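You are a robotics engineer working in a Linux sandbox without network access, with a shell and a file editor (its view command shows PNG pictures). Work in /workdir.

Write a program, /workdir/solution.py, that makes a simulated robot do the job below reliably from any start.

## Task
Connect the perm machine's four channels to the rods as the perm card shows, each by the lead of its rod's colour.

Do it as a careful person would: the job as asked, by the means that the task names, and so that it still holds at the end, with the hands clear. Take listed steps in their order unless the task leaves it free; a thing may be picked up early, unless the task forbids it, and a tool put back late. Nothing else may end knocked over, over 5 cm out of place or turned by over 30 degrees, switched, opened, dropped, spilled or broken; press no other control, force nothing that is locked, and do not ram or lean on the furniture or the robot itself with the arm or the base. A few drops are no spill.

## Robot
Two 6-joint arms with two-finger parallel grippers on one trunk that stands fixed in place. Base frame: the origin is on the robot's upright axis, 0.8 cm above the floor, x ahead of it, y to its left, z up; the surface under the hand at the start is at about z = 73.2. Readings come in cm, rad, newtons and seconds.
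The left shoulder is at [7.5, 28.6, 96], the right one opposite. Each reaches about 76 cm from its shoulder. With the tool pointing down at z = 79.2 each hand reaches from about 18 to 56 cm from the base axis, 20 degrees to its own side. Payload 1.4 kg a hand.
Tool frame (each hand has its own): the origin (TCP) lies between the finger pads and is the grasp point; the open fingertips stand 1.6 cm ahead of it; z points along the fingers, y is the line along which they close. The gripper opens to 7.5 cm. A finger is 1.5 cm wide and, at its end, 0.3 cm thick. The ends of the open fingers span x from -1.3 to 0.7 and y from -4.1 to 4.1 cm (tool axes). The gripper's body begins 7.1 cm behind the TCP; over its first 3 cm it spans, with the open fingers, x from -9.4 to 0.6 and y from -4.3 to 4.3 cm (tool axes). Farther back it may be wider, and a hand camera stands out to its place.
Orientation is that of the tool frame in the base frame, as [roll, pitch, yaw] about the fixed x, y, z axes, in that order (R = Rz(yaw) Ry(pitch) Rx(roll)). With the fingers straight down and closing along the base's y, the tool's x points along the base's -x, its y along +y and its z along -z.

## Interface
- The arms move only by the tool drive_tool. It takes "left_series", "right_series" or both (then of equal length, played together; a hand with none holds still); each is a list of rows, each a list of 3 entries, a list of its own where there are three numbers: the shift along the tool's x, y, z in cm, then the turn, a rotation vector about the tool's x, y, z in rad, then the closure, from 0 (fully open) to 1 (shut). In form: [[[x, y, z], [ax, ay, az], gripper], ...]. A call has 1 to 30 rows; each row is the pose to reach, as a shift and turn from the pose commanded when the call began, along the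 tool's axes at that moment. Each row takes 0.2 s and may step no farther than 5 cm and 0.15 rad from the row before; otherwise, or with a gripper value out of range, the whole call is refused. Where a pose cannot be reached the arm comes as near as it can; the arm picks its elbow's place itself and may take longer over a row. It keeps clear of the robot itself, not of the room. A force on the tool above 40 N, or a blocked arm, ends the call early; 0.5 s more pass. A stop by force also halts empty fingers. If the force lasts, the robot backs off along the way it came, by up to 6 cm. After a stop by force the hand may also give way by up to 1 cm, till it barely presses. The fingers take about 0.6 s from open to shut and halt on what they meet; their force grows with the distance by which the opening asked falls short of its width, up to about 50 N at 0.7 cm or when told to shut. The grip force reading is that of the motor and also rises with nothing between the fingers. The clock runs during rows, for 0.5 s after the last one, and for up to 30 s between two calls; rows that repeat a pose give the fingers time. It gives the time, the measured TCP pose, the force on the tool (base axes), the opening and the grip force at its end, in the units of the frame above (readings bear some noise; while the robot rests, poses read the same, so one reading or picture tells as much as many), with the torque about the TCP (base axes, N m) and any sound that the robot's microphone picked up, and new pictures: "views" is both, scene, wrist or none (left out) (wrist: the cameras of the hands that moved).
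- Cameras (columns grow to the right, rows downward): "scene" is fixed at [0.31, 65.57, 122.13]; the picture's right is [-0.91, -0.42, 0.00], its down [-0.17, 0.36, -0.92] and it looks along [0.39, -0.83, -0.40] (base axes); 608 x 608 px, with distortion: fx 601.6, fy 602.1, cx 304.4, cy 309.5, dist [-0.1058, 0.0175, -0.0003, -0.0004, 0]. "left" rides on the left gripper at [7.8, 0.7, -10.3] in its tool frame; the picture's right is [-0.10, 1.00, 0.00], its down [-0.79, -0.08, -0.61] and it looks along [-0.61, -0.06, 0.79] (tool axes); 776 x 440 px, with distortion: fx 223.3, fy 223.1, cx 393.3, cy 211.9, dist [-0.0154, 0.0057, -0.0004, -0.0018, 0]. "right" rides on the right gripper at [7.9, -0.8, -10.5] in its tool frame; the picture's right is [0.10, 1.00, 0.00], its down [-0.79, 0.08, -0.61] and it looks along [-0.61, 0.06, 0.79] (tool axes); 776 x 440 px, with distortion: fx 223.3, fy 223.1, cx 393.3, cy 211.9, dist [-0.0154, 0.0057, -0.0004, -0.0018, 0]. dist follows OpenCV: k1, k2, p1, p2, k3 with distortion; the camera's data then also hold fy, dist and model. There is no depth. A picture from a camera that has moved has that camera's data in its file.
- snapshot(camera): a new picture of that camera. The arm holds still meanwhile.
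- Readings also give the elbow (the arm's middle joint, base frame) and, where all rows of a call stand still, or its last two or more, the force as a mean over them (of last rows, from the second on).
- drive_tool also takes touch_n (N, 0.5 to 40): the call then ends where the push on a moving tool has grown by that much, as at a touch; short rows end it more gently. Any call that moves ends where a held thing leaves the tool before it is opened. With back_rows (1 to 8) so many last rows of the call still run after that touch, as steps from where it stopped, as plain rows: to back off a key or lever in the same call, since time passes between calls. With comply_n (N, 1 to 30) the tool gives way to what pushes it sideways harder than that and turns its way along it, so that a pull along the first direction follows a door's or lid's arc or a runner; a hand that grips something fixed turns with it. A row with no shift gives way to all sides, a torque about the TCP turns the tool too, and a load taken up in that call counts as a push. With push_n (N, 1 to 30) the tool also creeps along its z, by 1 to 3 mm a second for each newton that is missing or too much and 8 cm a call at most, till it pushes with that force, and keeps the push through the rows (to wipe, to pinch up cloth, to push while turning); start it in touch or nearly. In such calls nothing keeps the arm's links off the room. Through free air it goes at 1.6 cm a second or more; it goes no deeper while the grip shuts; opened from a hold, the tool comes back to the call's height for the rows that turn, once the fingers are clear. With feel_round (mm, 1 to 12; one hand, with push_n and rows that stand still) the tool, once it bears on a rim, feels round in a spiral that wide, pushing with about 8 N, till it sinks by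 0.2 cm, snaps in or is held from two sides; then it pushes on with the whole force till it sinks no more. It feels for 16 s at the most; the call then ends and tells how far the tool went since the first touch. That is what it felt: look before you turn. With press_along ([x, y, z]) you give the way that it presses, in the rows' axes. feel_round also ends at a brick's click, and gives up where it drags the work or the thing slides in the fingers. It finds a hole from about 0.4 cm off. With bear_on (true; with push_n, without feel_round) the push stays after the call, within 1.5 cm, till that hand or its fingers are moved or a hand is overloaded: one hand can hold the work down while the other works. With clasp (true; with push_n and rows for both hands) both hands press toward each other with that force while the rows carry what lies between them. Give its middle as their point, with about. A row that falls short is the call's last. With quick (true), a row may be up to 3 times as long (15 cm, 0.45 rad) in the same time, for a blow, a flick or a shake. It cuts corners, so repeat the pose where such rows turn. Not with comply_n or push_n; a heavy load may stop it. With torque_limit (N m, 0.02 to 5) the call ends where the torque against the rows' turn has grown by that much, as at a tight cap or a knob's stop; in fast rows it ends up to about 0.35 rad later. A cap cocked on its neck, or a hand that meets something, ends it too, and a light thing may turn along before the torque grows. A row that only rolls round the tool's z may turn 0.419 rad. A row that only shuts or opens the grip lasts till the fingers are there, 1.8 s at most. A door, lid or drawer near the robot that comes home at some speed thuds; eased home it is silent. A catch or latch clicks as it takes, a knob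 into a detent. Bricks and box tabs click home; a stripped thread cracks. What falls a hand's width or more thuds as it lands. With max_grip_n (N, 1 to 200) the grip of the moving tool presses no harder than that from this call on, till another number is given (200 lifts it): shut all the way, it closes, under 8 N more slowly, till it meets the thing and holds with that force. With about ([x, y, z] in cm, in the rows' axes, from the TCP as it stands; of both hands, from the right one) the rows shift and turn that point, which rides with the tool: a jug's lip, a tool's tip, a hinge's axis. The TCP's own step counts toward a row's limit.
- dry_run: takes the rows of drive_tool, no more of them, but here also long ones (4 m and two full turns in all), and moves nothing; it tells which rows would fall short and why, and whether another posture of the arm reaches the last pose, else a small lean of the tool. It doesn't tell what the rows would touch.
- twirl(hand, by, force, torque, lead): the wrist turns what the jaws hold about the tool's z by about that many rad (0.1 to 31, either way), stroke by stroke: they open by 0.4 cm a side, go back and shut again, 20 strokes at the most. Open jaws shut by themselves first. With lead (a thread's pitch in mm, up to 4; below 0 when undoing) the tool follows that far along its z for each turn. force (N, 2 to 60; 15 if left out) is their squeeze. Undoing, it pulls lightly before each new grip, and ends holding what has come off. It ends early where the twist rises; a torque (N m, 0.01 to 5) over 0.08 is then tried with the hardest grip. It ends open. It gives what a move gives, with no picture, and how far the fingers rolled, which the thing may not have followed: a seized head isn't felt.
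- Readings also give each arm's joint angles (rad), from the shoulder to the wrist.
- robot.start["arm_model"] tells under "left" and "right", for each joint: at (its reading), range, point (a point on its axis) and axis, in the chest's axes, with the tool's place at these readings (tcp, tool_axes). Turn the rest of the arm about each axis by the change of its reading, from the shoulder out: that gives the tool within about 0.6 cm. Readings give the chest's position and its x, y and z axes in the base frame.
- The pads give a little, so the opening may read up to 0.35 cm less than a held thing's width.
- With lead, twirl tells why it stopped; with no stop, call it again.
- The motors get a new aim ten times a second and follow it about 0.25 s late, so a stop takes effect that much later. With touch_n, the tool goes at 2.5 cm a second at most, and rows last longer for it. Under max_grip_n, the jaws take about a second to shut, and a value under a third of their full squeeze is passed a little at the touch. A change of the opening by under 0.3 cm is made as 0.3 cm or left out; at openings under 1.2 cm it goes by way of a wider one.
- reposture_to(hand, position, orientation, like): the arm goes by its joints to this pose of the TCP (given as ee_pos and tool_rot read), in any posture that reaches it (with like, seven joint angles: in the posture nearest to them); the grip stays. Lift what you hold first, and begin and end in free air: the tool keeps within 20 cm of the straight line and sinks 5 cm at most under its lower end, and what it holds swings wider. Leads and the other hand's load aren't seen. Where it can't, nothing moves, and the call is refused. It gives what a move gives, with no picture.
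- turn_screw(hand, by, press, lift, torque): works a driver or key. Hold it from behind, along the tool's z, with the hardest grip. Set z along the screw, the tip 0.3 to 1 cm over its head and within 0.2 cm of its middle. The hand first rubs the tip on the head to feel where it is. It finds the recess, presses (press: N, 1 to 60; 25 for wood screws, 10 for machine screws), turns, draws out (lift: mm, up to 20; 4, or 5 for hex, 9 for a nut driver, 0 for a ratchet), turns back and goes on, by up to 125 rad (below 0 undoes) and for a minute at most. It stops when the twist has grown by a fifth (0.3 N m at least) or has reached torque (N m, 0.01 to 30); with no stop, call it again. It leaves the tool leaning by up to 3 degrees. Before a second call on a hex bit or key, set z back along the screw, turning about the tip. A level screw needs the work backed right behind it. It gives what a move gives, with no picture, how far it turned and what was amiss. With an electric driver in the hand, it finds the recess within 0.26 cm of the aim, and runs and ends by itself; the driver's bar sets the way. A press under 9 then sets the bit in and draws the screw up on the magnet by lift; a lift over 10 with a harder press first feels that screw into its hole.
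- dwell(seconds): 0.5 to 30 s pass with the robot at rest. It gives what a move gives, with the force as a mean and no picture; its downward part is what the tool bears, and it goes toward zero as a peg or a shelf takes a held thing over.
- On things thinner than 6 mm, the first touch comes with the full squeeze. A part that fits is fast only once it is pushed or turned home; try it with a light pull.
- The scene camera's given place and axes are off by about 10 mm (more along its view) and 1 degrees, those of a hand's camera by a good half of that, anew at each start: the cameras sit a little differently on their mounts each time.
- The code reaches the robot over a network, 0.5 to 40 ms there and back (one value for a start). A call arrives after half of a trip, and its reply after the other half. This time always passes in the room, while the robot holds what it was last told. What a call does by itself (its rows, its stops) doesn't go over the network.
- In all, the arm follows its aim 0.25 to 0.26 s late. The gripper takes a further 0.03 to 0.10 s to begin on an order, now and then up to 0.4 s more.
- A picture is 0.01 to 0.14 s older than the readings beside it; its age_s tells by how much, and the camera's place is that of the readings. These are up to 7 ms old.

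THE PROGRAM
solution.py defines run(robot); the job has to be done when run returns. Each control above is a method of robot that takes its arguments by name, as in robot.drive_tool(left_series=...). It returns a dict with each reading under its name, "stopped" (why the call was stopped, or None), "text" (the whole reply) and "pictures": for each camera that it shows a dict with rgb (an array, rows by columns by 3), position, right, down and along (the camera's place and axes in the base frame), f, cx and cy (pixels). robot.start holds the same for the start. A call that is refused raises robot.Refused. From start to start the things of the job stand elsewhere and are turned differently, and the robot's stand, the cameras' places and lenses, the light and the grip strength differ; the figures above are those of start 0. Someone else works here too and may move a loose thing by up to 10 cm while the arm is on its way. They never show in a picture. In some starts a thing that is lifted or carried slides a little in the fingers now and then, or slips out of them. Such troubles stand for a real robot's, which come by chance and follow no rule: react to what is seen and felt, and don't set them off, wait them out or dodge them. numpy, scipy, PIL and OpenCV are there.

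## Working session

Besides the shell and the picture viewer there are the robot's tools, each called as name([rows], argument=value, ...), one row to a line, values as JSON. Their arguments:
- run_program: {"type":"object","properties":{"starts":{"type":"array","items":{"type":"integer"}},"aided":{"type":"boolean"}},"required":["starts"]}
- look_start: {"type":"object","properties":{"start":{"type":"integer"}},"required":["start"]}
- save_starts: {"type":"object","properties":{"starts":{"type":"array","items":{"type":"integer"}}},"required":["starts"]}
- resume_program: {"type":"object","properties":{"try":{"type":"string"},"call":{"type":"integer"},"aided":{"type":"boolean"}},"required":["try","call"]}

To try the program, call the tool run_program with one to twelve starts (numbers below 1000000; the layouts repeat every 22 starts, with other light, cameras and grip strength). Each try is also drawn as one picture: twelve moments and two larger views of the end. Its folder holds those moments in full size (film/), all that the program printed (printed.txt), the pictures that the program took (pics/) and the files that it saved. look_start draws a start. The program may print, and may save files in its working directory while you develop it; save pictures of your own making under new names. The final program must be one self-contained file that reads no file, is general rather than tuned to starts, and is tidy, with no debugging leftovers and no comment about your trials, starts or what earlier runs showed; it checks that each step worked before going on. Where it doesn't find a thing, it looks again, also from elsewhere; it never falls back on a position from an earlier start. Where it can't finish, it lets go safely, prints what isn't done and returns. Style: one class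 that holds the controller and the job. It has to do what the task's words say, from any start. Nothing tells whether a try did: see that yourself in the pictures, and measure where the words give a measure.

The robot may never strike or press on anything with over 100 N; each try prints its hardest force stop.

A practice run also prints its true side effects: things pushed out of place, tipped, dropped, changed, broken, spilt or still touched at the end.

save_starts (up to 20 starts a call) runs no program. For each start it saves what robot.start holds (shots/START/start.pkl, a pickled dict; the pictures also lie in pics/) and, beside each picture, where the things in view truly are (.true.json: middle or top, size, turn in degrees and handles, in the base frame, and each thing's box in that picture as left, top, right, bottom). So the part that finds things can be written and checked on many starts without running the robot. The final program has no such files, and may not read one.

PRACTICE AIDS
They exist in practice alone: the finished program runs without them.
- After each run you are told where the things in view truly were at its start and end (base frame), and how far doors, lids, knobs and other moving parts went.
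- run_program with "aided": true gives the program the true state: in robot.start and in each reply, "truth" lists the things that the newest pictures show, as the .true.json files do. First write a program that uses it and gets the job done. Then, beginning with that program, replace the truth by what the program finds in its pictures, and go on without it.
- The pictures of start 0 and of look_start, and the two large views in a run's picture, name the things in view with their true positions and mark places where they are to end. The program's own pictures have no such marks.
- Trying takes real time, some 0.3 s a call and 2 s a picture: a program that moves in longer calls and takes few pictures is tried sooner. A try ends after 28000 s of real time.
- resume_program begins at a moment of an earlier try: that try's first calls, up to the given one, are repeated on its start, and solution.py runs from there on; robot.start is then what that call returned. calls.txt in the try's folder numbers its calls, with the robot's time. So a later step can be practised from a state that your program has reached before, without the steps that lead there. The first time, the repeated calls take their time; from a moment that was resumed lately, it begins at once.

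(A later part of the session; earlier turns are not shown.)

```bash
cd /workdir; ls; ls src dev; wc -l src/* solution.py; cat dev/mk.py; cat dev/e_snag.py
```

```text
dev
pics
runs
shots
solution.py
src
src_v1
src_v2
src_v3
src_v4
src_v5
src_v6
src_v7
src_v8
start0
v
dev:
base.py
cal.py
caught.py
cmp.py
e1.py
e2.py
e3.py
e4.py
e5.py
e6.py
e_drop.py
e_edge.py
e_go.py
e_lim.py
e_one.py
e_re.py
e_snag.py
ed.py
film.py
final_v7.py
final_v8.py
fing.py
geo.py
hd.py
kin.py
mk.py
mounts.pkl
obs.pkl
off.py
p41.py
p42.py
p43.py
p44.py
p45.py
p46.py
p47.py
p48.py
p49.py
p50.py
pick.py
pushes.py
reach.py
sheet.py
snag.py
steps.py
t1.py
t10.py
t11.py
t12.py
t13.py
t14.py
t15.py
t16.py
t17.py
t18.py
t19.py
t2.py
t20.py
t21.py
t22.py
t23.py
t24.py
t25.py
t3.py
t30.py
t31.py
t32.py
t33.py
t34.py
t35.py
t36.py
t37.py
t38.py
t39.py
t4.py
t40.py
t41.py
t43.py
t49.py
t5.py
t50.py
t6.py
t7.py
t8.py
t9.py
u.py
under.py
vis.py
wrap.py
x1.py
x2.py
x3.py
x4.py
x5.py

src:
00_head.py
10_arm.py
15_travel.py
20_filter.py
30_pictures.py
40_leads.py
50_survey.py
60_plan.py
70_handle.py
80_job.py
   226 src/00_head.py
   173 src/10_arm.py
    84 src/15_travel.py
    94 src/20_filter.py
   238 src/30_pictures.py
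   166 src/40_leads.py
   190 src/50_survey.py
   284 src/60_plan.py
   395 src/70_handle.py
   107 src/80_job.py
  2029 solution.py
  3986 total
"""mk.py final | mk.py EXP [rundir call]"""
import sys,glob,pickle,zlib,base64
src=''.join(open(f).read() for f in sorted(glob.glob('/workdir/src/[0-9]*.py')))
if sys.argv[1]=='final':
    out=''.join(l for l in src.splitlines(True) if not l.rstrip().endswith('#D'))
else:
    saved=None
    if len(sys.argv)>2:
        log=pickle.load(open(f'/workdir/runs/{sys.argv[2]}/log.pkl','rb'))
        saved=base64.b64encode(zlib.compress(pickle.dumps([e for e in log if e[0]=='mark' and e[1]==int(sys.argv[3])][-1][2])))
    exp='def experiment(job):\n    job.work()\n' if sys.argv[1]=='dev' else open(f'/workdir/dev/{sys.argv[1]}.py').read()
    out=src+open('/workdir/dev/wrap.py').read()+f'\n\nSAVED={saved!r}\n'+exp
compile(out,'s','exec'); open('/workdir/solution.py','w').write(out); print(len(out.splitlines()),'lines')
def experiment(job):
    job.snags = []
    job.reading = job.robot.start
    job.seated = {s: HOME_DEPTH for s in [("machine", i) for i in range(4)] + [("holder", 0), ("holder", 1)]}
    job.snapped = set(job.seated); job.sounds = "snap" * 6
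    job.arms["right"].closure = 1.
    for hand in SIDE:
        job.relax(hand)
    job.colour = "yellow"
    plug = SimpleNamespace(colour="yellow", pose=level(compose(job.hand_pose("right"), invert(grip(*DIRECT)))))
    job.assume_pose("plug", plug.pose, LYING_SPREAD)
    step = new_step(0, "right", plug, ("holder", 3))
    job.attempts.append((step, plug.pose[0]))
    try:
        job.take_hold("right")
        job.lift("right", plug)
        print("not noticed")
    except Trouble as trouble:
        print("noticed:", trouble)
    job.recover(step)
    job.wire()
    job.finish()
```

```bash
cd /workdir; cp -r src src_v9; cat src/00_head.py src/10_arm.py src/15_travel.py
```

```text
"""Wire the perm machine's four channels to the rods as the perm card shows.

Lengths are in cm. A pose is (origin, axes). The hand frame sits at the TCP with z from the
fingertips to the wrist and x away from the camera. The machine's and the holder's frames sit
under the middle of their fronts with x along the sockets; a plug's sits in the middle of its
body with x along its pin.

One Kalman filter holds the arms' joint errors, the camera mounts, the table's height and the
poses of the things. It is fed by fitting the things' outlines to the hand cameras' pictures.
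"""
import itertools
from contextlib import suppress
from types import SimpleNamespace

import cv2
import numpy as np
from scipy import ndimage
from scipy.spatial import ConvexHull
from scipy.spatial.transform import Rotation

SIDE = {"left": 1, "right": -1}
OTHER = {"left": "right", "right": "left"}
COLOURS = ("red", "green", "blue", "yellow")
TONES = {"light": (.33, .33, .33), "dark": (-.33, -.33, -.33), "red": (.8, -1., 0.),
         "green": (-.9, 1., 0.), "blue": (-.8, 0., 1.), "yellow": (.35, .45, -1.)}
UNITS = ("machine", "holder")

# The parts.
UNIT_HEIGHT = {"machine": 11.7, "holder": 6.7}
UNIT_WIDTH, UNIT_DEPTH = 20.6, 12.
SOCKETS = np.array([(0, y, 4.05) for y in (7.2, 2.4, -2.4, -7.2)])
RING_RADIUS, CAP_RADIUS, CAP_DEPTH = .81, 1.59, 1.31
BAND = ((-9.97, 9.97), (1.89, 6.62))
DISPLAY = ((-9.44, -2.10), (7.90, 10.88))
PLUG_HALF = np.array([1.36, .68, .68])
PLUG_ROUNDING, PIN, BOOT, CORD = .28, 1.38, 1.08, 42.

# The hand. FINGER_EDGE is a finger's outline as its camera sees it, y from the pad outward.
TOOL_TO_HAND = np.diag([-1., 1., -1.])
FINGER_EDGE = np.array([(-.65, 2.26, 5.4), (-.63, 2.18, 4.62), (-.63, .68, 1.02), (-.64, .21, -1.63),
                        (-.54, -.03, -1.76), (.68, -.07, -1.56), (3.97, .09, 2.2)])
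FINGER = np.array([(x, y, z) for x, thick, z in [
    (-.6, .3, -1.75), (.7, .3, -1.56), (-.63, .7, 1), (-.63, 1.5, 3), (-.65, 2.3, 5.4), (1.9, .6, -.4),
    (3.2, .9, .9), (5.2, 1.5, 2.3), (7.3, 2, 3.6), (9.4, 2.3, 4.8)] for y in (0, thick)])
HOUSING = np.array([(x, side * y, z) for side in (1, -1) for x, y, z in [
    (0, 4.5, 7), (4.5, 4.5, 7), (9.4, 4.5, 7), (9.4, 0, 7), (0, 4.5, 10), (9.4, 4.5, 10),
    (-9.3, 2.2, 9), (-6.5, 2.2, 11), (-10.5, 2.2, 11.5), (1, 3, 15), (9, 5, 13), (11, 5, 18), (2, 4, 24)]])
FINGERTIP = np.array([0, 0, -1.6])
FULL_OPENING, GRASP_OPENING, HELD_OPENING = 7.5, 2.7, 1.3
EDGEWISE = 1.5  # from this opening on a plug is held by its edges
WORK_TILT = 45
DIRECT = (WORK_TILT, False, 0, 0)

# The arm, from the shoulder out.
JOINTS = [0, 1, 3, 4, 5, 6]
STIFFNESS = np.array([80., 80., 80., 10., 10., 10.])
FLEX = np.array([.001, .001, .001, .009, .009, .009])
BACKLASH = np.array([.0028, 0, 0, 0, .001, .001])
PLAY = np.array([.0025, .0015, .001, .0015, .0025, .0025])
ELBOW_FOLD = 2.77

# Where each quantity lies in the filter's state.
SLOTS = {name: slice(6 * i, 6 * i + 6) for i, name in enumerate(
    [(kind, hand) for hand in SIDE for kind in ("offset", "play", "mount")]
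    + ["machine", "holder", "plug", "held"])}
TABLE = 6 * len(SLOTS)
UP = np.array([0., 0., 1.])
WIDE_SEARCH = (7, 6, 5, 4, 3, 2, 2)  # pixels
ATTITUDES = tuple(itertools.product((0, .2), (0, .52, -.52)))  # pitch, roll
LYING_SPREAD = (1., 1., .15, .3, .06, .15)
RAISED_SPREAD = (.6, .6, .3, .3, .2, .3)
STANDING_SPREAD = (.6, .6, .08, .04, .012, .01)
PUSHED_SPREAD = (.6, .4, .3, .05, .03, .03)


def turn(vector):
    return cv2.Rodrigues(np.array(vector, float))[0]


def turn_vector(axes):
    return Rotation.from_matrix(axes).as_rotvec()


def axes_of(yaw, pitch=0., roll=0.):
    return turn([0, 0, yaw]) @ turn([0, pitch, 0]) @ turn([roll, 0, 0])


def compose(a, b):
    return a[0] + a[1] @ b[0], a[1] @ b[1]


def invert(a):
    return -a[1].T @ a[0], a[1].T


def place(pose, points):
    return np.asarray(points, float) @ pose[1].T + pose[0]


def lattice(*axes):
    return np.array(list(itertools.product(*axes)), float)


def norm(vectors):
    return np.linalg.norm(vectors, axis=-1)


def disc(centre, radius):
    angles = np.linspace(0, 2 * np.pi, 32, endpoint=False)
    return centre + radius * np.c_[0 * angles, np.cos(angles), np.sin(angles)]


def rounded_box(half, radius):
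    ways = lattice(*[(0, .5, 1)] * 3)
    ways = ways[ways.max(1) == 1]
    corner = half - radius + radius * ways / norm(ways)[:, None]
    return np.vstack([corner * signs for signs in lattice(*[(-1, 1)] * 3)])


def box_distance(points, low, high):
    beyond = np.maximum(low - points, points - high)
    return norm(np.maximum(beyond, 0)) + np.minimum(beyond.max(-1), 0)


def shifted(pose, shift):
    return pose[0] + shift, pose[1]


def heading(pose):
    return np.arctan2(pose[1][1, 0], pose[1][0, 0])


def facing(pose, way):
    """A level pose, turned half round if it points against this way."""
    return pose[0], pose[1] @ axes_of(np.pi * (pose[1][:, 0] @ way < 0))


def level(pose):
    return pose[0], axes_of(heading(pose))


def unrolled(pose):
    """A plug's pose without its roll, and without its pitch unless that is marked."""
    pitch = -np.arcsin(pose[1][2, 0])
    return pose[0], axes_of(heading(pose), pitch * (abs(pitch) > .12))


def grip(tilt, backward=False, lean=0, skew=0):
    """The hand's pose in the frame of a lying plug, with the fingertips just off the table."""
    tilt, lean, skew = np.radians([tilt, lean, skew])
    axes = axes_of(np.pi * backward, -tilt)
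    tips = FINGER[[0, 2]] @ axes.T
    height = (.15 - PLUG_HALF[2] + .5 * abs(np.sin(lean))) / np.cos(lean) - tips[:, 2].min()
    return compose((np.zeros(3), axes_of(skew, 0, lean)), (np.array([-tips[:, 0].mean(), 0, height]), axes))


def gape(hold):
    """The opening that the fingers need for a hold."""
    return GRASP_OPENING + 2.4 * abs(hold[1][0, 1])


def same_plug(a, b):
    return a.colour == b.colour and norm(a.pose[0] - b.pose[0]) < 3


def new_step(cost, hand, plug, socket, way=DIRECT, tow=None, pin=None):
    """A step takes a plug to its socket, or to a spot on the table, or tows its cord along a path."""
    return SimpleNamespace(cost=cost, hand=hand, plug=plug, socket=socket, way=way, tow=tow, pin=pin, spot=None)


def sample(image, pixels):
    pixels = np.asarray(pixels, np.float32)
    grid = pixels.reshape(-1, *pixels.shape[-2:])
    values = cv2.remap(image, grid[..., 0], grid[..., 1], cv2.INTER_LINEAR)
    return values.reshape(pixels.shape[:-1] + image.shape[2:])


PLUG_BODY = rounded_box(PLUG_HALF, PLUG_ROUNDING)
PLUG_BOOT = np.vstack([disc([-PLUG_HALF[0], 0, 0], .42), disc([-PLUG_HALF[0] - BOOT, 0, 0], .3)])
CORD_START = disc([-PLUG_HALF[0] - BOOT, 0, 0], .255)
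CAP = np.vstack([disc([x, 0, 0], CAP_RADIUS) for x in (0, CAP_DEPTH)])
PIN_TIP = np.array([PLUG_HALF[0] + PIN, 0, 0])
HOME_DEPTH, SHALLOW = 1.2, .7
PUSHES = ((12, 2.5), (15, 2.5), (18, 2.5), (20, 3), (21, 3), (22, 3), (24, 3.5), (26, 3.5), (28, 3.5))  # N, degrees
NEAR_END = 13  # a cord that is caught this near its plug drags the plug along
MOST_STEPS = 40
CELL = .2
TABLE_GRID = np.stack(np.meshgrid(np.arange(14, 80, CELL), np.arange(-64, 64, CELL), 0), -1)[:, :, 0]


class Trouble(Exception):
    """A step didn't work."""


class PermJob:
    """The controller and the job."""

    def __init__(self, robot):
        self.robot = robot
        self.reading = robot.start
        self.arms = {hand: self.build_arm(hand) for hand in SIDE}
        self.state = np.zeros(TABLE + 1)
        self.covariance = np.zeros((TABLE + 1, TABLE + 1))
        self.state[TABLE], self.covariance[TABLE, TABLE] = 74., 1.5 ** 2
        for hand in SIDE:
            self.assume(("offset", hand), 0, [.02, .03, .03, .045, .04, .06])
            self.assume(("play", hand), 0, PLAY)
            self.assume(("mount", hand), 0, [.4, .4, .8, .008, .008, .008])
        self.known = set()
        self.card = None
        self.rods = None
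        self.seated = {}
        self.snapped = set()
        self.holding = None
        self.at_work = set(SIDE)
        self.colour = None
        self.loose = []
        self.glimpses = {}
        self.seen_close = None
        self.cords = None
        self.table_points = []
        self.sounds = ""
        self.attempts = []
        self.pushed = []
        self.snags = []

    # ------------------------------------------------------------------ kinematics

    def build_arm(self, hand):
        """An arm's geometry, and what is kept and learnt about it as it moves."""
        start = self.robot.start
        model, picture = start["arm_model"][hand], start["pictures"][hand]
        chest = np.array(start["chest position"], float)
        axes = np.array(model["axis"], float)[JOINTS]
        tool = Rotation.from_matrix(np.array(model["tool_axes"]).T).as_matrix()
        rest = chest + model["tcp"], tool @ TOOL_TO_HAND
        lens = np.array([picture[way] for way in ("right", "down", "along")]).T
        camera = np.array(picture["position"], float), Rotation.from_matrix(lens).as_matrix()
        angles, limits = np.array(model["at"], float)[JOINTS], np.array(model["range"], float)[JOINTS].T
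        limits[1, 2] = ELBOW_FOLD
        return SimpleNamespace(
            zero=angles, rest=rest, limits=limits,
            points=chest + np.array(model["point"])[JOINTS], axes=axes / norm(axes)[:, None],
            camera=compose(invert(rest), camera), command=angles.copy(), closure=0., grey=np.ones(3),
            sag=np.zeros(6), load=np.zeros(6), lash=np.zeros(6), adrift=False,
            friction=np.array([.008, .02, .016, .013, .014, .008]))

    def links(self, hand, angles):
        """The hand's pose, and a point on each joint's axis and its direction."""
        arm = self.arms[hand]
        moved, points, axes = (np.zeros(3), np.eye(3)), [], []
        for point, axis, change in zip(arm.points, arm.axes, angles - arm.zero):
            points.append(moved[0] + moved[1] @ point)
            axes.append(moved[1] @ axis)
            step = turn(axis * change)
            moved = compose(moved, (point - step @ point, step))
        return compose(moved, arm.rest), np.array(points), np.array(axes)

    def jacobian(self, hand, angles, at=(0, 0, 0)):
        pose, points, axes = self.links(hand, angles)
        return np.vstack([np.cross(axes, place(pose, at) - points).T, axes.T])

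    def motors(self, hand):
        return np.array(self.reading[hand + "_joint angles"], float)[JOINTS]

    def droop(self, hand, angles):
        """How far each joint lies from its motor, by backlash, the arm's weight and its push."""
        pose, points, axes = self.links(hand, angles)
        masses = np.array([0, 1.5, 1., .45, .4, .75])
        middles = np.vstack([(points[:-1] + points[1:]) / 2, place(pose, [4, 0, 9])])
        weight = [-.0981 * masses[i:] @ np.cross(axes[i], middles[i:] - points[i])[:, 2] for i in range(6)]
        return self.arms[hand].lash + FLEX * (weight - .75 * self.arms[hand].load)

    def joint_error(self, hand, state):
        return state[SLOTS["offset", hand]] + state[SLOTS["play", hand]]

    def true_angles(self, hand, motors=None):
        motors = self.motors(hand) if motors is None else motors
        return motors + self.droop(hand, motors) + self.joint_error(hand, self.state)

    def hand_pose(self, hand, motors=None):
        return self.links(hand, self.true_angles(hand, motors))[0]

    def reach(self, hand, pose, seed=None, margin=.04):
        """Motor angles that truly put the hand at a pose, or None."""
        arm = self.arms[hand]
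        if seed is None:
            outward = pose[0] - arm.points[0]
            bearing = np.arctan2(outward[1], outward[0])
            across = axes_of(-bearing) @ pose[1][:, 1]
            roll = np.arctan2(-across[0], across[1])
            seed = np.array([-SIDE[hand] * bearing, .7, 1.8, .3, 1.57, SIDE[hand] * roll])
        low, high = arm.limits[0] + margin, arm.limits[1] - margin
        motors = np.clip(seed, low, high)
        error = self.true_angles(hand, motors) - motors
        for _ in range(16):
            at, points, axes = self.links(hand, motors + error)
            miss = np.r_[pose[0] - at[0], 20 * turn_vector(pose[1] @ at[1].T)]
            if norm(miss) < .005:
                return motors
            slopes = np.c_[np.cross(axes, at[0] - points), 20 * axes]
            step = np.linalg.solve(slopes @ slopes.T + .1 * np.eye(6), slopes @ miss)
            motors = np.clip(motors + step * min(1, .5 / abs(step).max()), low, high)
        return None

    # ------------------------------------------------------------------ motion

    def take(self, reply):
        """Keep a reply's readings; a joint that has moved may lie anywhere in its play."""
        before = {hand: self.motors(hand) for hand in SIDE}
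        self.reading = reply
        self.sounds += str(reply.get("heard") or "")
        for hand in SIDE:
            kept = np.exp(-abs(self.motors(hand) - before[hand]) / .01 - .02)
            slot = SLOTS["play", hand]
            self.state[slot] *= kept
            self.covariance[slot] *= kept[:, None]
            self.covariance[:, slot] *= kept
            self.loosen(("play", hand), PLAY * np.sqrt(1 - kept ** 2))

    def drive(self, hand, commands, hold=0):
        """Send joint commands, one a row. False if the robot cut them short."""
        arm = self.arms[hand]
        rows, last = [], arm.command
        for command in list(commands) + [commands[-1]] * hold:
            shift, axes = compose(invert(self.links(hand, last)[0]), self.links(hand, command)[0])
            count = int(max(norm(shift) / 4.5, norm(turn_vector(axes)) / .135)) + 1
            rows += list(np.linspace(last, command, count + 1)[1:])
            last = command
        while rows:
            sent, origin, series = arm.command, invert(self.links(hand, arm.command)[0]), []
            while rows and len(series) < 30 and (not series or norm(series[-1][1]) < 2.5):
                arm.command = rows.pop(0)
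                shift, axes = compose(origin, self.links(hand, arm.command)[0])
                series.append([(TOOL_TO_HAND @ shift).tolist(),
                               (TOOL_TO_HAND @ turn_vector(axes)).tolist(), arm.closure])
            try:
                self.take(self.robot.drive_tool(**{hand + "_series": series}))
            except self.robot.Refused:
                arm.command = sent
                return False
            arm.adrift |= "out of reach" in self.reading["text"]
            if self.reading["stopped"]:
                arm.command, arm.load = self.motors(hand), np.zeros(6)
                return False
        return True

    def follow(self, hand, path, hold=4, learn=True, bias=0.):
        """Take the motors along a path, leading each by its friction and backlash."""
        arm = self.arms[hand]
        last, way, run, commands = self.motors(hand), np.zeros(6), np.zeros(6), []
        slack = arm.lash
        for angles in path:
            step, last = angles - last, angles
            run = np.where(step * run > 0, run + step, np.where(step == 0, run, step))
            way = np.clip(way + step / .0015, -1, 1)
            arm.lash = np.clip(arm.lash - 2 * step, -BACKLASH, BACKLASH)
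            commands.append(angles + slack - arm.lash + arm.sag + way * arm.friction)
        if not self.drive(hand, np.array(commands) + bias, hold):
            return False
        if learn and hold > 2:
            short = np.clip(last + slack - arm.lash - self.motors(hand), -.008, .008) * (abs(run) > .02)
            arm.sag += .2 * short
            arm.friction = np.clip(arm.friction + .2 * short * way, .002, .06)
        return True

    def line(self, hand, start, pose, speed):
        """Motor angles along a straight line that eases to its end, or None."""
        begin = self.hand_pose(hand, start)
        shift, spin = pose[0] - begin[0], turn_vector(pose[1] @ begin[1].T)
        count = int(max(norm(shift) / (.2 * speed), norm(spin) / .09)) + 2
        path = [start]
        for part in np.sin(np.linspace(0, np.pi / 2, count + 1)[1:]):
            path.append(self.reach(hand, (begin[0] + part * shift, turn(part * spin) @ begin[1]), path[-1], .01))
            if path[-1] is None:
                return None
        return path[1:]

    def slide(self, hand, pose, speed=6., hold=4, learn=True):
        path = self.line(hand, self.motors(hand), pose, speed)
        return path is not None and self.follow(hand, path, hold, learn)

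    @staticmethod
    def swing(start, goal):
        count = int(abs(goal - start).max() / .08) + 3
        return [start + part * (goal - start) for part in np.sin(np.linspace(0, np.pi / 2, count)[1:]) ** 2]

    def set_opening(self, hand, opening, hold=4):
        self.arms[hand].closure = float(1 - opening / FULL_OPENING)
        return self.drive(hand, [self.arms[hand].command], hold)

    def pinch(self, hand):
        """Close the fingers by degrees to a light grip, so that a thing askew between them turns without a jolt."""
        for opening in np.arange(1.25, self.opening(hand) - .4, .4)[::-1]:
            self.set_opening(hand, opening, 0)

    def opening(self, hand):
        return self.reading[hand + "_width"]

    def hand_points(self, opening, loaded=False):
        finger = FINGER + [0, opening / 2, 0]
        plug = place(self.pose("held"), lattice((-2.5, 0, PIN_TIP[0]), (-.6, .6), (-.6, .6)))
        return np.vstack([finger, finger * [1, -1, 1], HOUSING] + [plug] * loaded)

    def clearance(self, points):
        """How far points stay from the units, the seated plugs, the card and the robot's trunk."""
        gaps = [box_distance(points, np.array([-20, -36, 0]), np.array([14, 36, 93])).min()]
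        for unit in self.known:
            boxes = [self.unit_box(unit)[[0, -1]]]
            boxes += [SOCKETS[index] + [(-4.5, -.7, -4), (0, .7, .7)] for name, index in self.seated if name == unit]
            if unit == "holder":
                boxes.append(np.array([(15, -26, 0), (45, 26, 28)]))
            local = place(invert(self.pose(unit)), points)
            gaps += [box_distance(local, *box).min() for box in boxes]
        return min(gaps)

    def route(self, hand, start, goal):
        """A way between two postures that keeps clear of things, or None."""
        points = self.hand_points(self.opening(hand), self.holding == hand)
        ends = [self.hand_pose(hand, motors) for motors in (start, goal)]
        for lift, back in ((7.5, 0), (8, 5), (12, 0), (12, 8), (17, 0), (17, 8), (22, 3)):
            legs = []
            for motors, pose in zip((start, goal), ends):
                rise = max(0, self.state[TABLE] + lift - pose[0][2])
                shift = np.array([-np.clip(pose[0][0] - 34, 0, back), 0, rise])
                legs.append(self.line(hand, motors, shifted(pose, shift), 10) if norm(shift) > .5 else [motors])
            if None in legs:
                continue
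            path = legs[0] + self.swing(legs[0][-1], legs[1][-1]) + legs[1][-2::-1] + [goal]
            poses = [ends[0]] + [self.hand_pose(hand, motors) for motors in path]
            gaps = np.array([min(self.clearance(cloud), cloud[:, 2].min() - self.state[TABLE] - 1.5)
                             for cloud in (place(pose, points) for pose in poses)])
            places = np.array([pose[0] for pose in poses])
            wanted = np.minimum(*(gaps[end] - .3 + .2 * norm(places - places[end]) for end in (0, -1)))
            if (gaps > np.minimum(wanted, 2)).all():
                return path
        return None

    def go(self, hand, goal, hold=4):
        """Take an arm to a posture by a clear way."""
        if self.arms[hand].adrift:
            self.relax(hand)
        path = self.route(hand, self.motors(hand), goal)
        return path is not None and self.follow(hand, path, hold)

    def travel(self, hand, pose):
        """Take a hand to a pose, with the other one out of its way unless that is busy."""
        goal = self.reach(hand, pose)
        if goal is None:
            return False
        for other in self.at_work - {hand, self.holding}:
            if not self.arms[other].load.any():
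                self.park(other)
        self.at_work.add(hand)
        for _ in range(2):
            if not self.go(hand, goal):
                return False
            shift, axes = compose(invert(pose), self.hand_pose(hand))
            if self.holding == hand or norm(shift) < 1.5 and norm(turn_vector(axes)) < .05:
                return True
            self.arms[hand].adrift = True
        return norm(shift) < 2.5

    def relax(self, hand):
        """Make the pose where a hand is its commanded one, after the robot has changed that by itself."""
        self.note("NOTE relax", self.arms[hand].command - self.motors(hand))  #D
        motors, reading = self.motors(hand), self.reading
        with suppress(self.robot.Refused):
            self.take(self.robot.reposture_to(hand=hand, position=reading[hand + "_ee_pos"],
                                              orientation=reading[hand + "_tool_rot"],
                                              like=reading[hand + "_joint angles"]))
            self.arms[hand].command, self.arms[hand].adrift = motors, False

    def park(self, hand):
        """Take a hand up and out to its own side."""
        goal = self.reach(hand, (np.array([28, 50 * SIDE[hand], 99]), axes_of(0, -.15)))
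        for _ in range(3):
            if self.go(hand, goal, 0):
                self.at_work.discard(hand)
                return
            self.slide(hand, shifted(self.hand_pose(hand), [-2, 0, 4]))
        raise Trouble(f"the {hand} hand can't get out of the way")
```

```bash
cd /workdir; cat src/70_handle.py
```

```text
    # ------------------------------------------------------------------ handling a plug

    def settle(self, hand, pose, back, tolerance):
        """Slide to a pose; where friction leaves the hand off it, draw back and aim off by as much."""
        aim = pose
        for again in (True, True, False):
            if not self.slide(hand, aim, 3.5):
                raise Trouble("the hand was stopped on its way")
            miss = self.hand_pose(hand)[0] - pose[0]
            self.note("settle", miss @ level(pose)[1])  #D
            if norm(miss) > 1.3:
                raise Trouble("something is in the hand's way")
            if not again or (abs(miss @ level(pose)[1]) < tolerance).all():
                return
            aim = shifted(aim, -.6 * np.clip(miss, -.5, .5))
            self.slide(hand, shifted(aim, back), hold=1, learn=False)

    def finger_place(self, shot, hold):
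        """A shift of the hold that keeps the fingertips off the cords beside the plug."""
        lowest = min(place(hold, FINGER[[0, 2]]), key=lambda point: point[2])
        camera = compose(invert(unrolled(self.pose("plug"))), self.camera(shot))
        cords = sum(shot.masks.values())
        body = np.int32(self.project(shot, self.camera(shot, "plug"), PLUG_BODY * 1.15).round())
        cv2.fillConvexPoly(cords, cv2.convexHull(body), 0)
        sweep = lattice(lowest[0] + np.linspace(-.4, .4, 5), (-1.5, -1.25, -1, 1, 1.25, 1.5), [-.45])
        blocked, along = min((sample(cords, self.project(shot, camera, sweep + [x, 0, 0])).mean() + .03 * abs(x), x)
                             for x in (0, -.4, .3))
        self.note("finger place", blocked, along)  #D
        return np.array([along, 0, 0]) if blocked < .04 else np.array([0, 0, .33])

    def hover(self, hand, plug, hold):
        """Bring the open hand over a plug and find the plug again from there."""
        self.colour, self.seen_close = plug.colour, None
        self.arms[hand].closure = 1 - gape(hold) / FULL_OPENING
        for _ in range(3):
            if not self.travel(hand, shifted(compose(plug.pose, hold), 6 * UP)):
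                raise Trouble("the hand didn't get over the plug")
            shot = self.observe(hand)
            if not self.accept(self.fit_plug(shot, plug.pose, np.arange(-4, 5) * .15, 2), .6):
                raise Trouble("the plug isn't where it was")
            before, plug.pose, self.seen_close = plug.pose, unrolled(self.pose("plug")), plug
            self.note("hover", plug.pose[0] - before[0], np.degrees(heading(plug.pose) - heading(before)))  #D
            if self.grasp_cost(hand, plug.pose, hold, plug, 0) == np.inf:
                break
            if before[1][:, 0] @ plug.pose[1][:, 0] > .97:
                return shot
        raise Trouble("the plug can't be taken as it lies")

    def pick(self, hand, plug, hold):
        """Take hold of a plug, looking at it again on the way down. False if cords left room only at its top."""
        shift = self.finger_place(self.hover(hand, plug, hold), hold)
        self.seen_close = None
        for rise in np.arange(shift[2], .7, .3):
            raised, doubt = shifted(hold, [shift[0], 0, rise]), 1 if rise == shift[2] else 6
            if not self.slide(hand, shifted(compose(unrolled(self.pose("plug")), raised), 2 * UP)):
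                raise Trouble("the hand can't get down to the plug")
            self.loosen("plug", doubt * np.array([.05, .05, .02, .02, .01, .01]))
            result = self.fit(self.observe(hand), "plug", radii=WIDE_SEARCH)
            self.note("plug", result.count, result.match, result.surprise, getattr(result, "state", self.state)[SLOTS["plug"]])  #D
            if result.count and not self.accept(result, .5):
                raise Trouble("the plug doesn't show between the fingers")
            self.settle(hand, compose(unrolled(self.pose("plug")), raised), 1.6 * UP, (.3, .3, .16))
            if self.take_hold(hand):
                return rise < .5
            self.note("NOTE pinched", rise, self.opening(hand))  #D
            self.set_opening(hand, gape(hold))
        self.snags.append(plug)
        raise Trouble("another cord gets between the fingers")

    def take_hold(self, hand):
        """Shut the fingers on the plug between them; False if they meet a cord too, which only a light grip tells."""
        self.pinch(hand)
        square = abs(self.hand_pose(hand)[1][:, 1] @ self.pose("plug")[1][:, 2]) < .2
        if square and self.opening(hand) > HELD_OPENING + .13 and self.cord_caught(hand):
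            return False
        self.set_opening(hand, 0)
        self.note("width", self.opening(hand), self.reading[hand + "_finger_force"])  #D
        if not HELD_OPENING - .2 < self.opening(hand) < EDGEWISE + .5:
            raise Trouble("the fingers didn't shut on the plug alone")
        origin, axes = compose(invert(self.hand_pose(hand)), self.pose("plug"))
        yaw = np.pi * (axes[1, 1] < 0)
        pitch = np.arctan2(-axes[2, 0], np.cos(yaw) * axes[0, 0])
        self.assume("held", [origin[0], 0, origin[2], yaw, pitch, 0], np.zeros(6))
        self.holding = hand
        return True

    def cord_caught(self, hand):
        """Whether another lead shows at the fingertips."""
        shot = self.look(hand)
        tips = lattice(np.linspace(-.7, .7, 8), np.linspace(-1, 1, 11), np.linspace(-1.9, -1, 5))
        pixels = self.project(shot, self.camera(shot, "hand"), tips)
        return any(sample(shot.masks[colour], pixels).mean() > .01 for colour in COLOURS if colour != self.colour)

    def fit_hold(self, shot, pose, along, across, pitch, slides):
        """Fit the held plug from a pose with these doubts, starting from the best of some slides across it."""
        slot, axes = SLOTS["held"], pose[1]
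        self.assume_pose("held", pose, [0, 0, 0, .015, pitch, .2 if shot.opening > EDGEWISE else .015])
        self.covariance[slot, slot][:3, :3] = axes @ np.diag(np.square([along, .05, across])) @ axes.T
        self.state[slot][:3] += axes @ self.best_shift(shot, "held", lattice([0], [0], slides), 1.5)[0]
        return self.fit(shot, "held", radii=(4, 3, 2, 2))

    def check_hold(self, shot, doubt=.01):
        """Measure how the plug lies in the fingers; it has slid or swung far only if that fits clearly better."""
        if shot.opening < HELD_OPENING - .4:
            self.holding = None
            raise Trouble("the plug slipped out of the fingers")
        *origin, yaw, pitch, _ = self.state[SLOTS["held"]]
        poses = [(np.array(origin), axes_of(np.pi * (np.cos(yaw) < 0), pitch + swing))
                 for swing in ((0, .18, -.18, .36, -.36) if shot.backdrop else (0,))]
        results = [self.fit_hold(shot, poses[0], doubt, doubt + .1, .04 + doubt / 5, [0])]
        if results[0].match < .8:
            results += [self.fit_hold(shot, pose, .2, .15, .06, np.arange(-8, 9) / 10) for pose in poses]
        best = np.argmax([result.match - cost for result, cost in zip(results, (0, .08, .15, .15, .2, .2))])
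        if not self.accept(results[best], .5):
            self.assume_pose("held", poses[0], np.zeros(6))
        self.note("REFIT" if best else "held", results[best].count, results[best].match, results[0].match, self.state[SLOTS["held"]], shot.opening)  #D
        self.state[SLOTS["held"]][5] = 0  # the pin is round

    def lift(self, hand, plug):
        """Lift a plug and see how it is held; lay it back, once, if the end of another lead would come along."""
        low = self.hand_pose(hand)
        self.slide(hand, shifted(low, 4 * UP), hold=3, learn=False)
        shot = self.observe(hand)
        self.check_hold(shot, .15)
        covered = any(self.filled(shot, self.camera(shot, "held"), colour) > .1 for colour in self.neighbours(plug))
        if covered and not self.snagged(plug):
            self.snags.append(plug)
            self.slide(hand, shifted(low, .1 * UP), 3.5)
            self.let_go(hand)
            raise Trouble("another lead came up with the plug")

    def carry(self, hand, pose):
        """Take the held plug somewhere; if its cord holds it back, haul in slack by going beyond."""
        arrived = self.travel(hand, pose)
        short = np.clip(pose[0] - self.hand_pose(hand)[0], [-9, -9, 0], [0, 9, 9])
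        if arrived and norm(short[:2]) > 1.2:
            self.note("NOTE haul", short, self.reading[hand + "_force"])  #D
            self.slide(hand, shifted(pose, 2.5 * short / norm(short)), learn=False)
            arrived = self.slide(hand, pose, learn=False)
        if not arrived:
            raise Trouble("the plug didn't get to its place")

    def put_down(self, hand, spot):
        """Lay the held plug on the table and lift the hand off it."""
        target = compose(spot, invert(self.pose("held")))
        lowest = place(target, self.hand_points(HELD_OPENING))[:, 2].min() - self.state[TABLE]
        target = shifted(target, max(.05, .15 - lowest) * UP)
        self.carry(hand, shifted(target, 2 * UP))
        self.slide(hand, target, 3.5)
        self.let_go(hand)

    def let_go(self, hand, back=0.):
        """Open the fingers and lift them off; toward the robot if the arm can't go straight up."""
        self.set_opening(hand, max(GRASP_OPENING, min(self.opening(hand) + .8, 5)))
        self.holding = None
        pose = self.hand_pose(hand)
        inward = -axes_of(self.bearing(hand, pose[0]))[:, 0]
        for shift in (level(pose)[1] @ [-back, 0, 4], 2 * inward + 4 * UP, 4 * inward + 3 * UP):
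            if self.slide(hand, shifted(pose, shift), hold=0):
                return

    # ------------------------------------------------------------------ freeing a lead

    def tow(self, step):
        """Take a cord off the table and haul it along."""
        hand, pose = step.hand, step.plug.pose
        hold = shifted(grip(*step.way), -np.clip(pose[0][2] - self.state[TABLE] - .4, 0, 1) * UP)
        self.colour = step.plug.colour
        self.arms[hand].closure = 1 - GRASP_OPENING / FULL_OPENING
        for move, height in ((self.travel, 6), (self.slide, 2.5)):
            if not move(hand, shifted(compose(pose, hold), height * UP)):
                raise Trouble("the hand didn't get over the cord")
            pieces = self.cord_pieces([self.observe(hand)], pose[0][2])
            near = [origin for origin, _ in pieces if norm(origin - pose[0]) < 2.5]
            if not near:
                raise Trouble("the cord isn't where it was")
            self.note("cord", near[norm(near - pose[0]).argmin()] - pose[0])  #D
            pose = near[norm(near - pose[0]).argmin()], pose[1]
        self.settle(hand, compose(pose, hold), 1.6 * UP, .6)
        self.pinch(hand)
        self.set_opening(hand, 0)
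        self.note("cord width", self.opening(hand), self.look(hand) and "")  #D
        if not .08 < self.opening(hand) < .7:
            raise Trouble("the fingers didn't shut on the cord alone")
        for station in [shifted(pose, 2 * UP)] + step.tow:
            if not self.slide(hand, compose(station, hold), learn=False):
                raise Trouble("its cord can't be hauled along")
            self.note("towed", self.opening(hand), self.reading[hand + "_force"], self.look(hand) and "")  #D
        self.let_go(hand)

    def heave(self, hand, pose, force):
        """Slide to a pose while the fingertips come to exert a force."""
        arm, motors = self.arms[hand], self.motors(hand)
        load = self.jacobian(hand, motors, FINGERTIP)[:3].T @ force / 100
        path = self.line(hand, motors, pose, 1) or [motors] * 4
        loads, arm.load = np.linspace(arm.load, load, len(path) + 1)[1:], load
        return self.follow(hand, path, 3, False, loads / STIFFNESS)

    def ease_off(self, hand, command, rows):
        """End a push by going to a command that has none in it."""
        arm = self.arms[hand]
        arm.load = np.zeros(6)
        self.drive(hand, np.linspace(arm.command, command, rows + 1)[1:])

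    def find_tipped(self, hand, unit, touched):
        """Find a unit that may be tipped, with the fingertips near a point of it; how far they have crept up."""
        shot, tips, yaw = self.look(hand), place(self.hand_pose(hand), FINGERTIP), heading(self.pose(unit))
        guesses, slips = [], np.arange(-2.4, 2.5, .2)
        for axes in (axes_of(yaw, pitch) for pitch in np.arange(0, .41, .05)):
            self.assume_pose(unit, (tips - axes @ touched, axes), PUSHED_SPREAD)
            shift, score = self.best_shift(shot, unit, lattice([0], slips, slips))
            guesses.append((score, shifted(self.pose(unit), axes @ shift)))
        guesses.sort(key=lambda guess: -guess[0])
        if not self.pursue(shot, unit, [pose for _, pose in guesses[:3]]):
            raise Trouble(f"the {unit} got away from the fingers")
        return (place(invert(self.pose(unit)), tips) - touched)[2]

    def tip_up(self, hand, unit, lift):
        """Raise the front of a unit that the hand touches by tipping it on its back edge."""
        touch = compose(invert(self.pose(unit)), self.hand_pose(hand))
        way = axes_of(heading(self.pose(unit)), -.05 if unit == "machine" else -1.4)[:, 0]
        force, risen, heights = 4., 0., []
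        for _ in range(24):
            if force > 24 or not self.heave(hand, shifted(compose(self.pose(unit), touch), .4 * way), force * way):
                break
            crept = self.find_tipped(hand, unit, place(touch, FINGERTIP))
            front, back = place(self.pose(unit), [(0, 0, 0), (UNIT_DEPTH, 0, 0)])[:, 2]
            heights.append(front - (back + self.state[TABLE]) / 2)
            before, risen = risen, heights[-1] - heights[0]
            self.note("heave", force, crept, self.state[SLOTS[unit]], self.reading[hand + "_force"], self.motors(hand)[2])  #D
            if risen > lift:
                return
            if crept > 1.8:
                break
            force += np.interp(risen - before, (.05, .4, 3), (1.2, 0, -5))
        raise Trouble(f"the {unit} can't be raised off it")

    def free_lead(self, step):
        """Draw the held lead out from under a unit while the other hand raises that."""
        hand, helper, pin = step.hand, OTHER[step.hand], step.pin
        apart, shut = (4.5, 2.6) if pin.unit == "holder" else (0, 0)
        self.arms[helper].closure = 1 - apart / FULL_OPENING
        if not self.travel(helper, shifted(self.tipping_pose(helper, pin.unit), [-3, 0, 3])):
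            raise Trouble(f"the other hand didn't get to the {pin.unit}")
        self.observe(helper)
        self.mark("at unit")  #D
        self.settle(helper, self.tipping_pose(helper, pin.unit), np.array([-1.5, 0, 1.5]), .6)
        self.set_opening(helper, shut)
        lowered = self.reach(helper, shifted(self.hand_pose(helper), [-1, 0, -1]), self.motors(helper), -.1)
        standing = self.state[SLOTS[pin.unit]] * [1, 1, 0, 1, 0, 0]
        try:
            if step.plug is pin.plug:
                self.tip_up(helper, pin.unit, .42)
                self.slide(hand, shifted(self.hand_pose(hand), [-pin.depth - 6, 0, -1]), 4, 0)
            else:
                self.tip_up(helper, pin.unit, min(2.1 / (1 - pin.depth / UNIT_DEPTH), 3))
            far = self.drawn_out(step)[0] + 6 * UP, step.spot[1]
            if not any(self.travel(hand, compose(pose, invert(self.pose("held"))))
                       for pose in (far, shifted(step.spot, 6 * UP))):
                raise Trouble(f"it didn't come out from under the {pin.unit}")
            self.note("drawn", self.hand_pose(step.hand)[0], far[0], self.look(helper) and "")  #D
        finally:
            self.ease_off(helper, self.motors(helper) if lowered is None else lowered, 24)
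            self.assume(pin.unit, standing, STANDING_SPREAD)
            self.let_go(helper, 4)

    # ------------------------------------------------------------------ plugging in

    def pin_place(self, hand, socket):
        """Where the held plug's tip is from the mouth of a socket: depth, left and up."""
        tip = place(self.hand_pose(hand), place(self.pose("held"), PIN_TIP))
        return place(invert(self.pose(socket[0])), tip) - SOCKETS[socket[1]]

    def aim(self, socket, depth, aside=(0, 0)):
        plug = compose(self.socket_pose(socket, depth), (np.array([0, *aside]), np.eye(3)))
        return compose(plug, invert(self.pose("held")))

    def line_up(self, hand, socket, aside):
        """Bring the held plug's tip to just before a socket."""
        if norm(self.pin_place(hand, socket)) > 4:
            far, near = (shifted(self.aim(socket, depth), 2.5 * UP) for depth in (-3.5, -1.9))
            self.carry(hand, near if self.reach(hand, far) is None else far)
        lead, seen = np.zeros(2), -np.inf
        for number in range(12):
            shot = self.observe(hand)
            if socket[0] in shot.units or number - seen > 3:  # from close by, cords may hide it for a few looks
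                seen = number
                if not self.refind_unit(shot, socket[0]):
                    raise Trouble(f"the {socket[0]} doesn't show")
            tip = self.pin_place(hand, socket)
            shot.backdrop = socket[0] if tip[0] > -2.6 and norm(tip[1:]) < .8 else None
            self.check_hold(shot)
            tip = self.pin_place(hand, socket)
            self.note("line up", tip)  #D
            miss = tip[1:] - aside
            if tip[0] > -1 and norm(miss) < .1 + .025 * number:
                return
            if tip[0] > -1:
                lead -= .4 * np.clip(miss, -.3, .3)
            at_home = place(self.aim(socket, HOME_DEPTH), self.hand_points(HELD_OPENING))
            if self.clearance(at_home) < -.1 or at_home[:, 2].min() < self.state[TABLE] + 1:
                raise Trouble("the plug lies badly in the fingers")
            depth = -.55 if -2.6 < tip[0] < -1 and norm(miss) < .8 else -1.9
            move = self.travel if norm(tip) > 7 else self.slide
            if not move(hand, self.aim(socket, depth, aside + lead)):
                raise Trouble("the plug didn't get to its socket")
        raise Trouble("the plug doesn't line up with its socket")

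    def press(self, hand, socket, force, rock, rest, circle=0., rows=12):
        """Push the plug along its socket while rocking it about the pin, or circling with the tip."""
        arm, motors = self.arms[hand], self.motors(hand)
        depth = self.pin_place(hand, socket)[0]
        seat = self.socket_pose(socket, depth + .1 * np.sign(force))
        seat = np.array([*seat[0][:2], rest[0][2]]), axes_of(heading(seat) - heading(rest)) @ rest[1]
        pivot = PIN_TIP - [max(depth, 0) / 2, 0, 0]
        ramp = np.minimum(np.arange(1, rows + 1) / 5, 1)[:, None]
        loads, path = arm.load + ramp * (force * self.push_torques(hand, motors, socket) - arm.load), []
        for row, arm.load in enumerate(loads, 1):
            round_way = np.array([0, np.cos(row * np.pi / 3), np.sin(row * np.pi / 3)]) * min(1, (rows - row) / 3)
            lean = turn(np.radians(rock) * round_way)
            plug = compose(seat, (pivot - lean @ pivot + circle * round_way, lean))
            reached = self.reach(hand, compose(plug, invert(self.pose("held"))), motors, 0)
            motors = motors if reached is None else reached
            path.append(motors)
        self.follow(hand, path, 1, False, loads / STIFFNESS)

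    def gauge(self, hand, socket, before):
        """The pin's depth; the unit may have gone along with the hand since that was at `before`."""
        shot = self.look(hand)
        shot.backdrop = unit = socket[0]
        self.check_hold(shot)
        stood = self.pose(unit)
        moved = self.hand_pose(hand)[0] - before[0]
        mouth = place(stood, SOCKETS[socket[1]]) + moved * [1, 1, 0]
        guesses = [(mouth - axes @ SOCKETS[socket[1]], axes)
                   for axes in (axes_of(heading(stood) + yaw) for yaw in (0, .08, -.08))]
        self.pursue(shot, unit, [stood] + guesses)
        self.note("gauge", self.pin_place(hand, socket), "unit", self.state[SLOTS[unit]][:3], np.degrees(self.state[SLOTS[unit]][3:]), "F", self.reading[hand + "_force"])  #D
        return self.pin_place(hand, socket)[0]

    def shove(self, hand, socket, force, rock, rest):
        """Press, then measure the pin's depth."""
        before = self.hand_pose(hand)
        self.note("press", force)  #D
        self.press(hand, socket, force, rock, rest)
        return self.gauge(hand, socket, before)

    def enter(self, hand, socket, aside, rest):
        """Feel the lined-up pin into its socket; True if it has gone in."""
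        self.slide(hand, self.aim(socket, .35, aside), 1.5, 1, False)
        first = self.shove(hand, socket, 3, 1, rest)
        for circle in (.15, .3):
            self.press(hand, socket, 4, 1.5, rest, circle)
            if self.shove(hand, socket, 8, 2, rest) > min(first + .18, .55):
                return True
        return False

    def push_home(self, hand, socket, aside=None):
        """Work a plug in until it snaps, or draw it out if it won't. With `aside` it is only lined up so far."""
        unit, arm, earlier = socket[0], self.arms[hand], len(self.sounds)
        rest, standing = self.socket_pose(socket, HOME_DEPTH), self.state[SLOTS[unit]].copy()
        try:
            depth = 0.
            for force, rock in PUSHES if aside is None or self.enter(hand, socket, aside, rest) else ():
                depth = self.shove(hand, socket, force, rock, rest)
                if self.sounds.rfind("snap", earlier) > self.sounds.rfind("pop", earlier):
                    self.press(hand, socket, min(force, 14), 1, rest, rows=6)
                    self.press(hand, socket, 0, 0, rest, rows=6)
                    self.snapped.add(socket)
                    return True
                if depth < .25:
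                    break
            self.press(hand, socket, 0, 0, rest, rows=6)
            pushed_to = self.socket_pose(socket, 0)[0]
            for force in (3, 5, 7, 9, 11) if aside or socket not in self.snapped else ():
                if depth > .3 and norm(self.socket_pose(socket, 0)[0] - pushed_to) < 2.5:
                    depth = self.shove(hand, socket, -force, 2, rest)
            if depth > .3:
                raise Trouble("the plug sticks in its socket without a snap")
            return False
        finally:
            self.ease_off(hand, self.motors(hand) + arm.sag, 3)
            standing[[0, 1, 3]] = self.state[SLOTS[unit]][[0, 1, 3]]
            self.assume(unit, standing, STANDING_SPREAD)

    def plug_in(self, hand, socket):
        """Put the held plug into a socket, aiming a little higher or lower if the pin misses."""
        for aside in ((0, 0), (0, .2), (0, -.2)):
            self.line_up(hand, socket, aside)
            self.mark("lined up")  #D
            if self.push_home(hand, socket, aside):
                return
            self.slide(hand, self.aim(socket, -2), 3)
        raise Trouble("the plug didn't go home")
```

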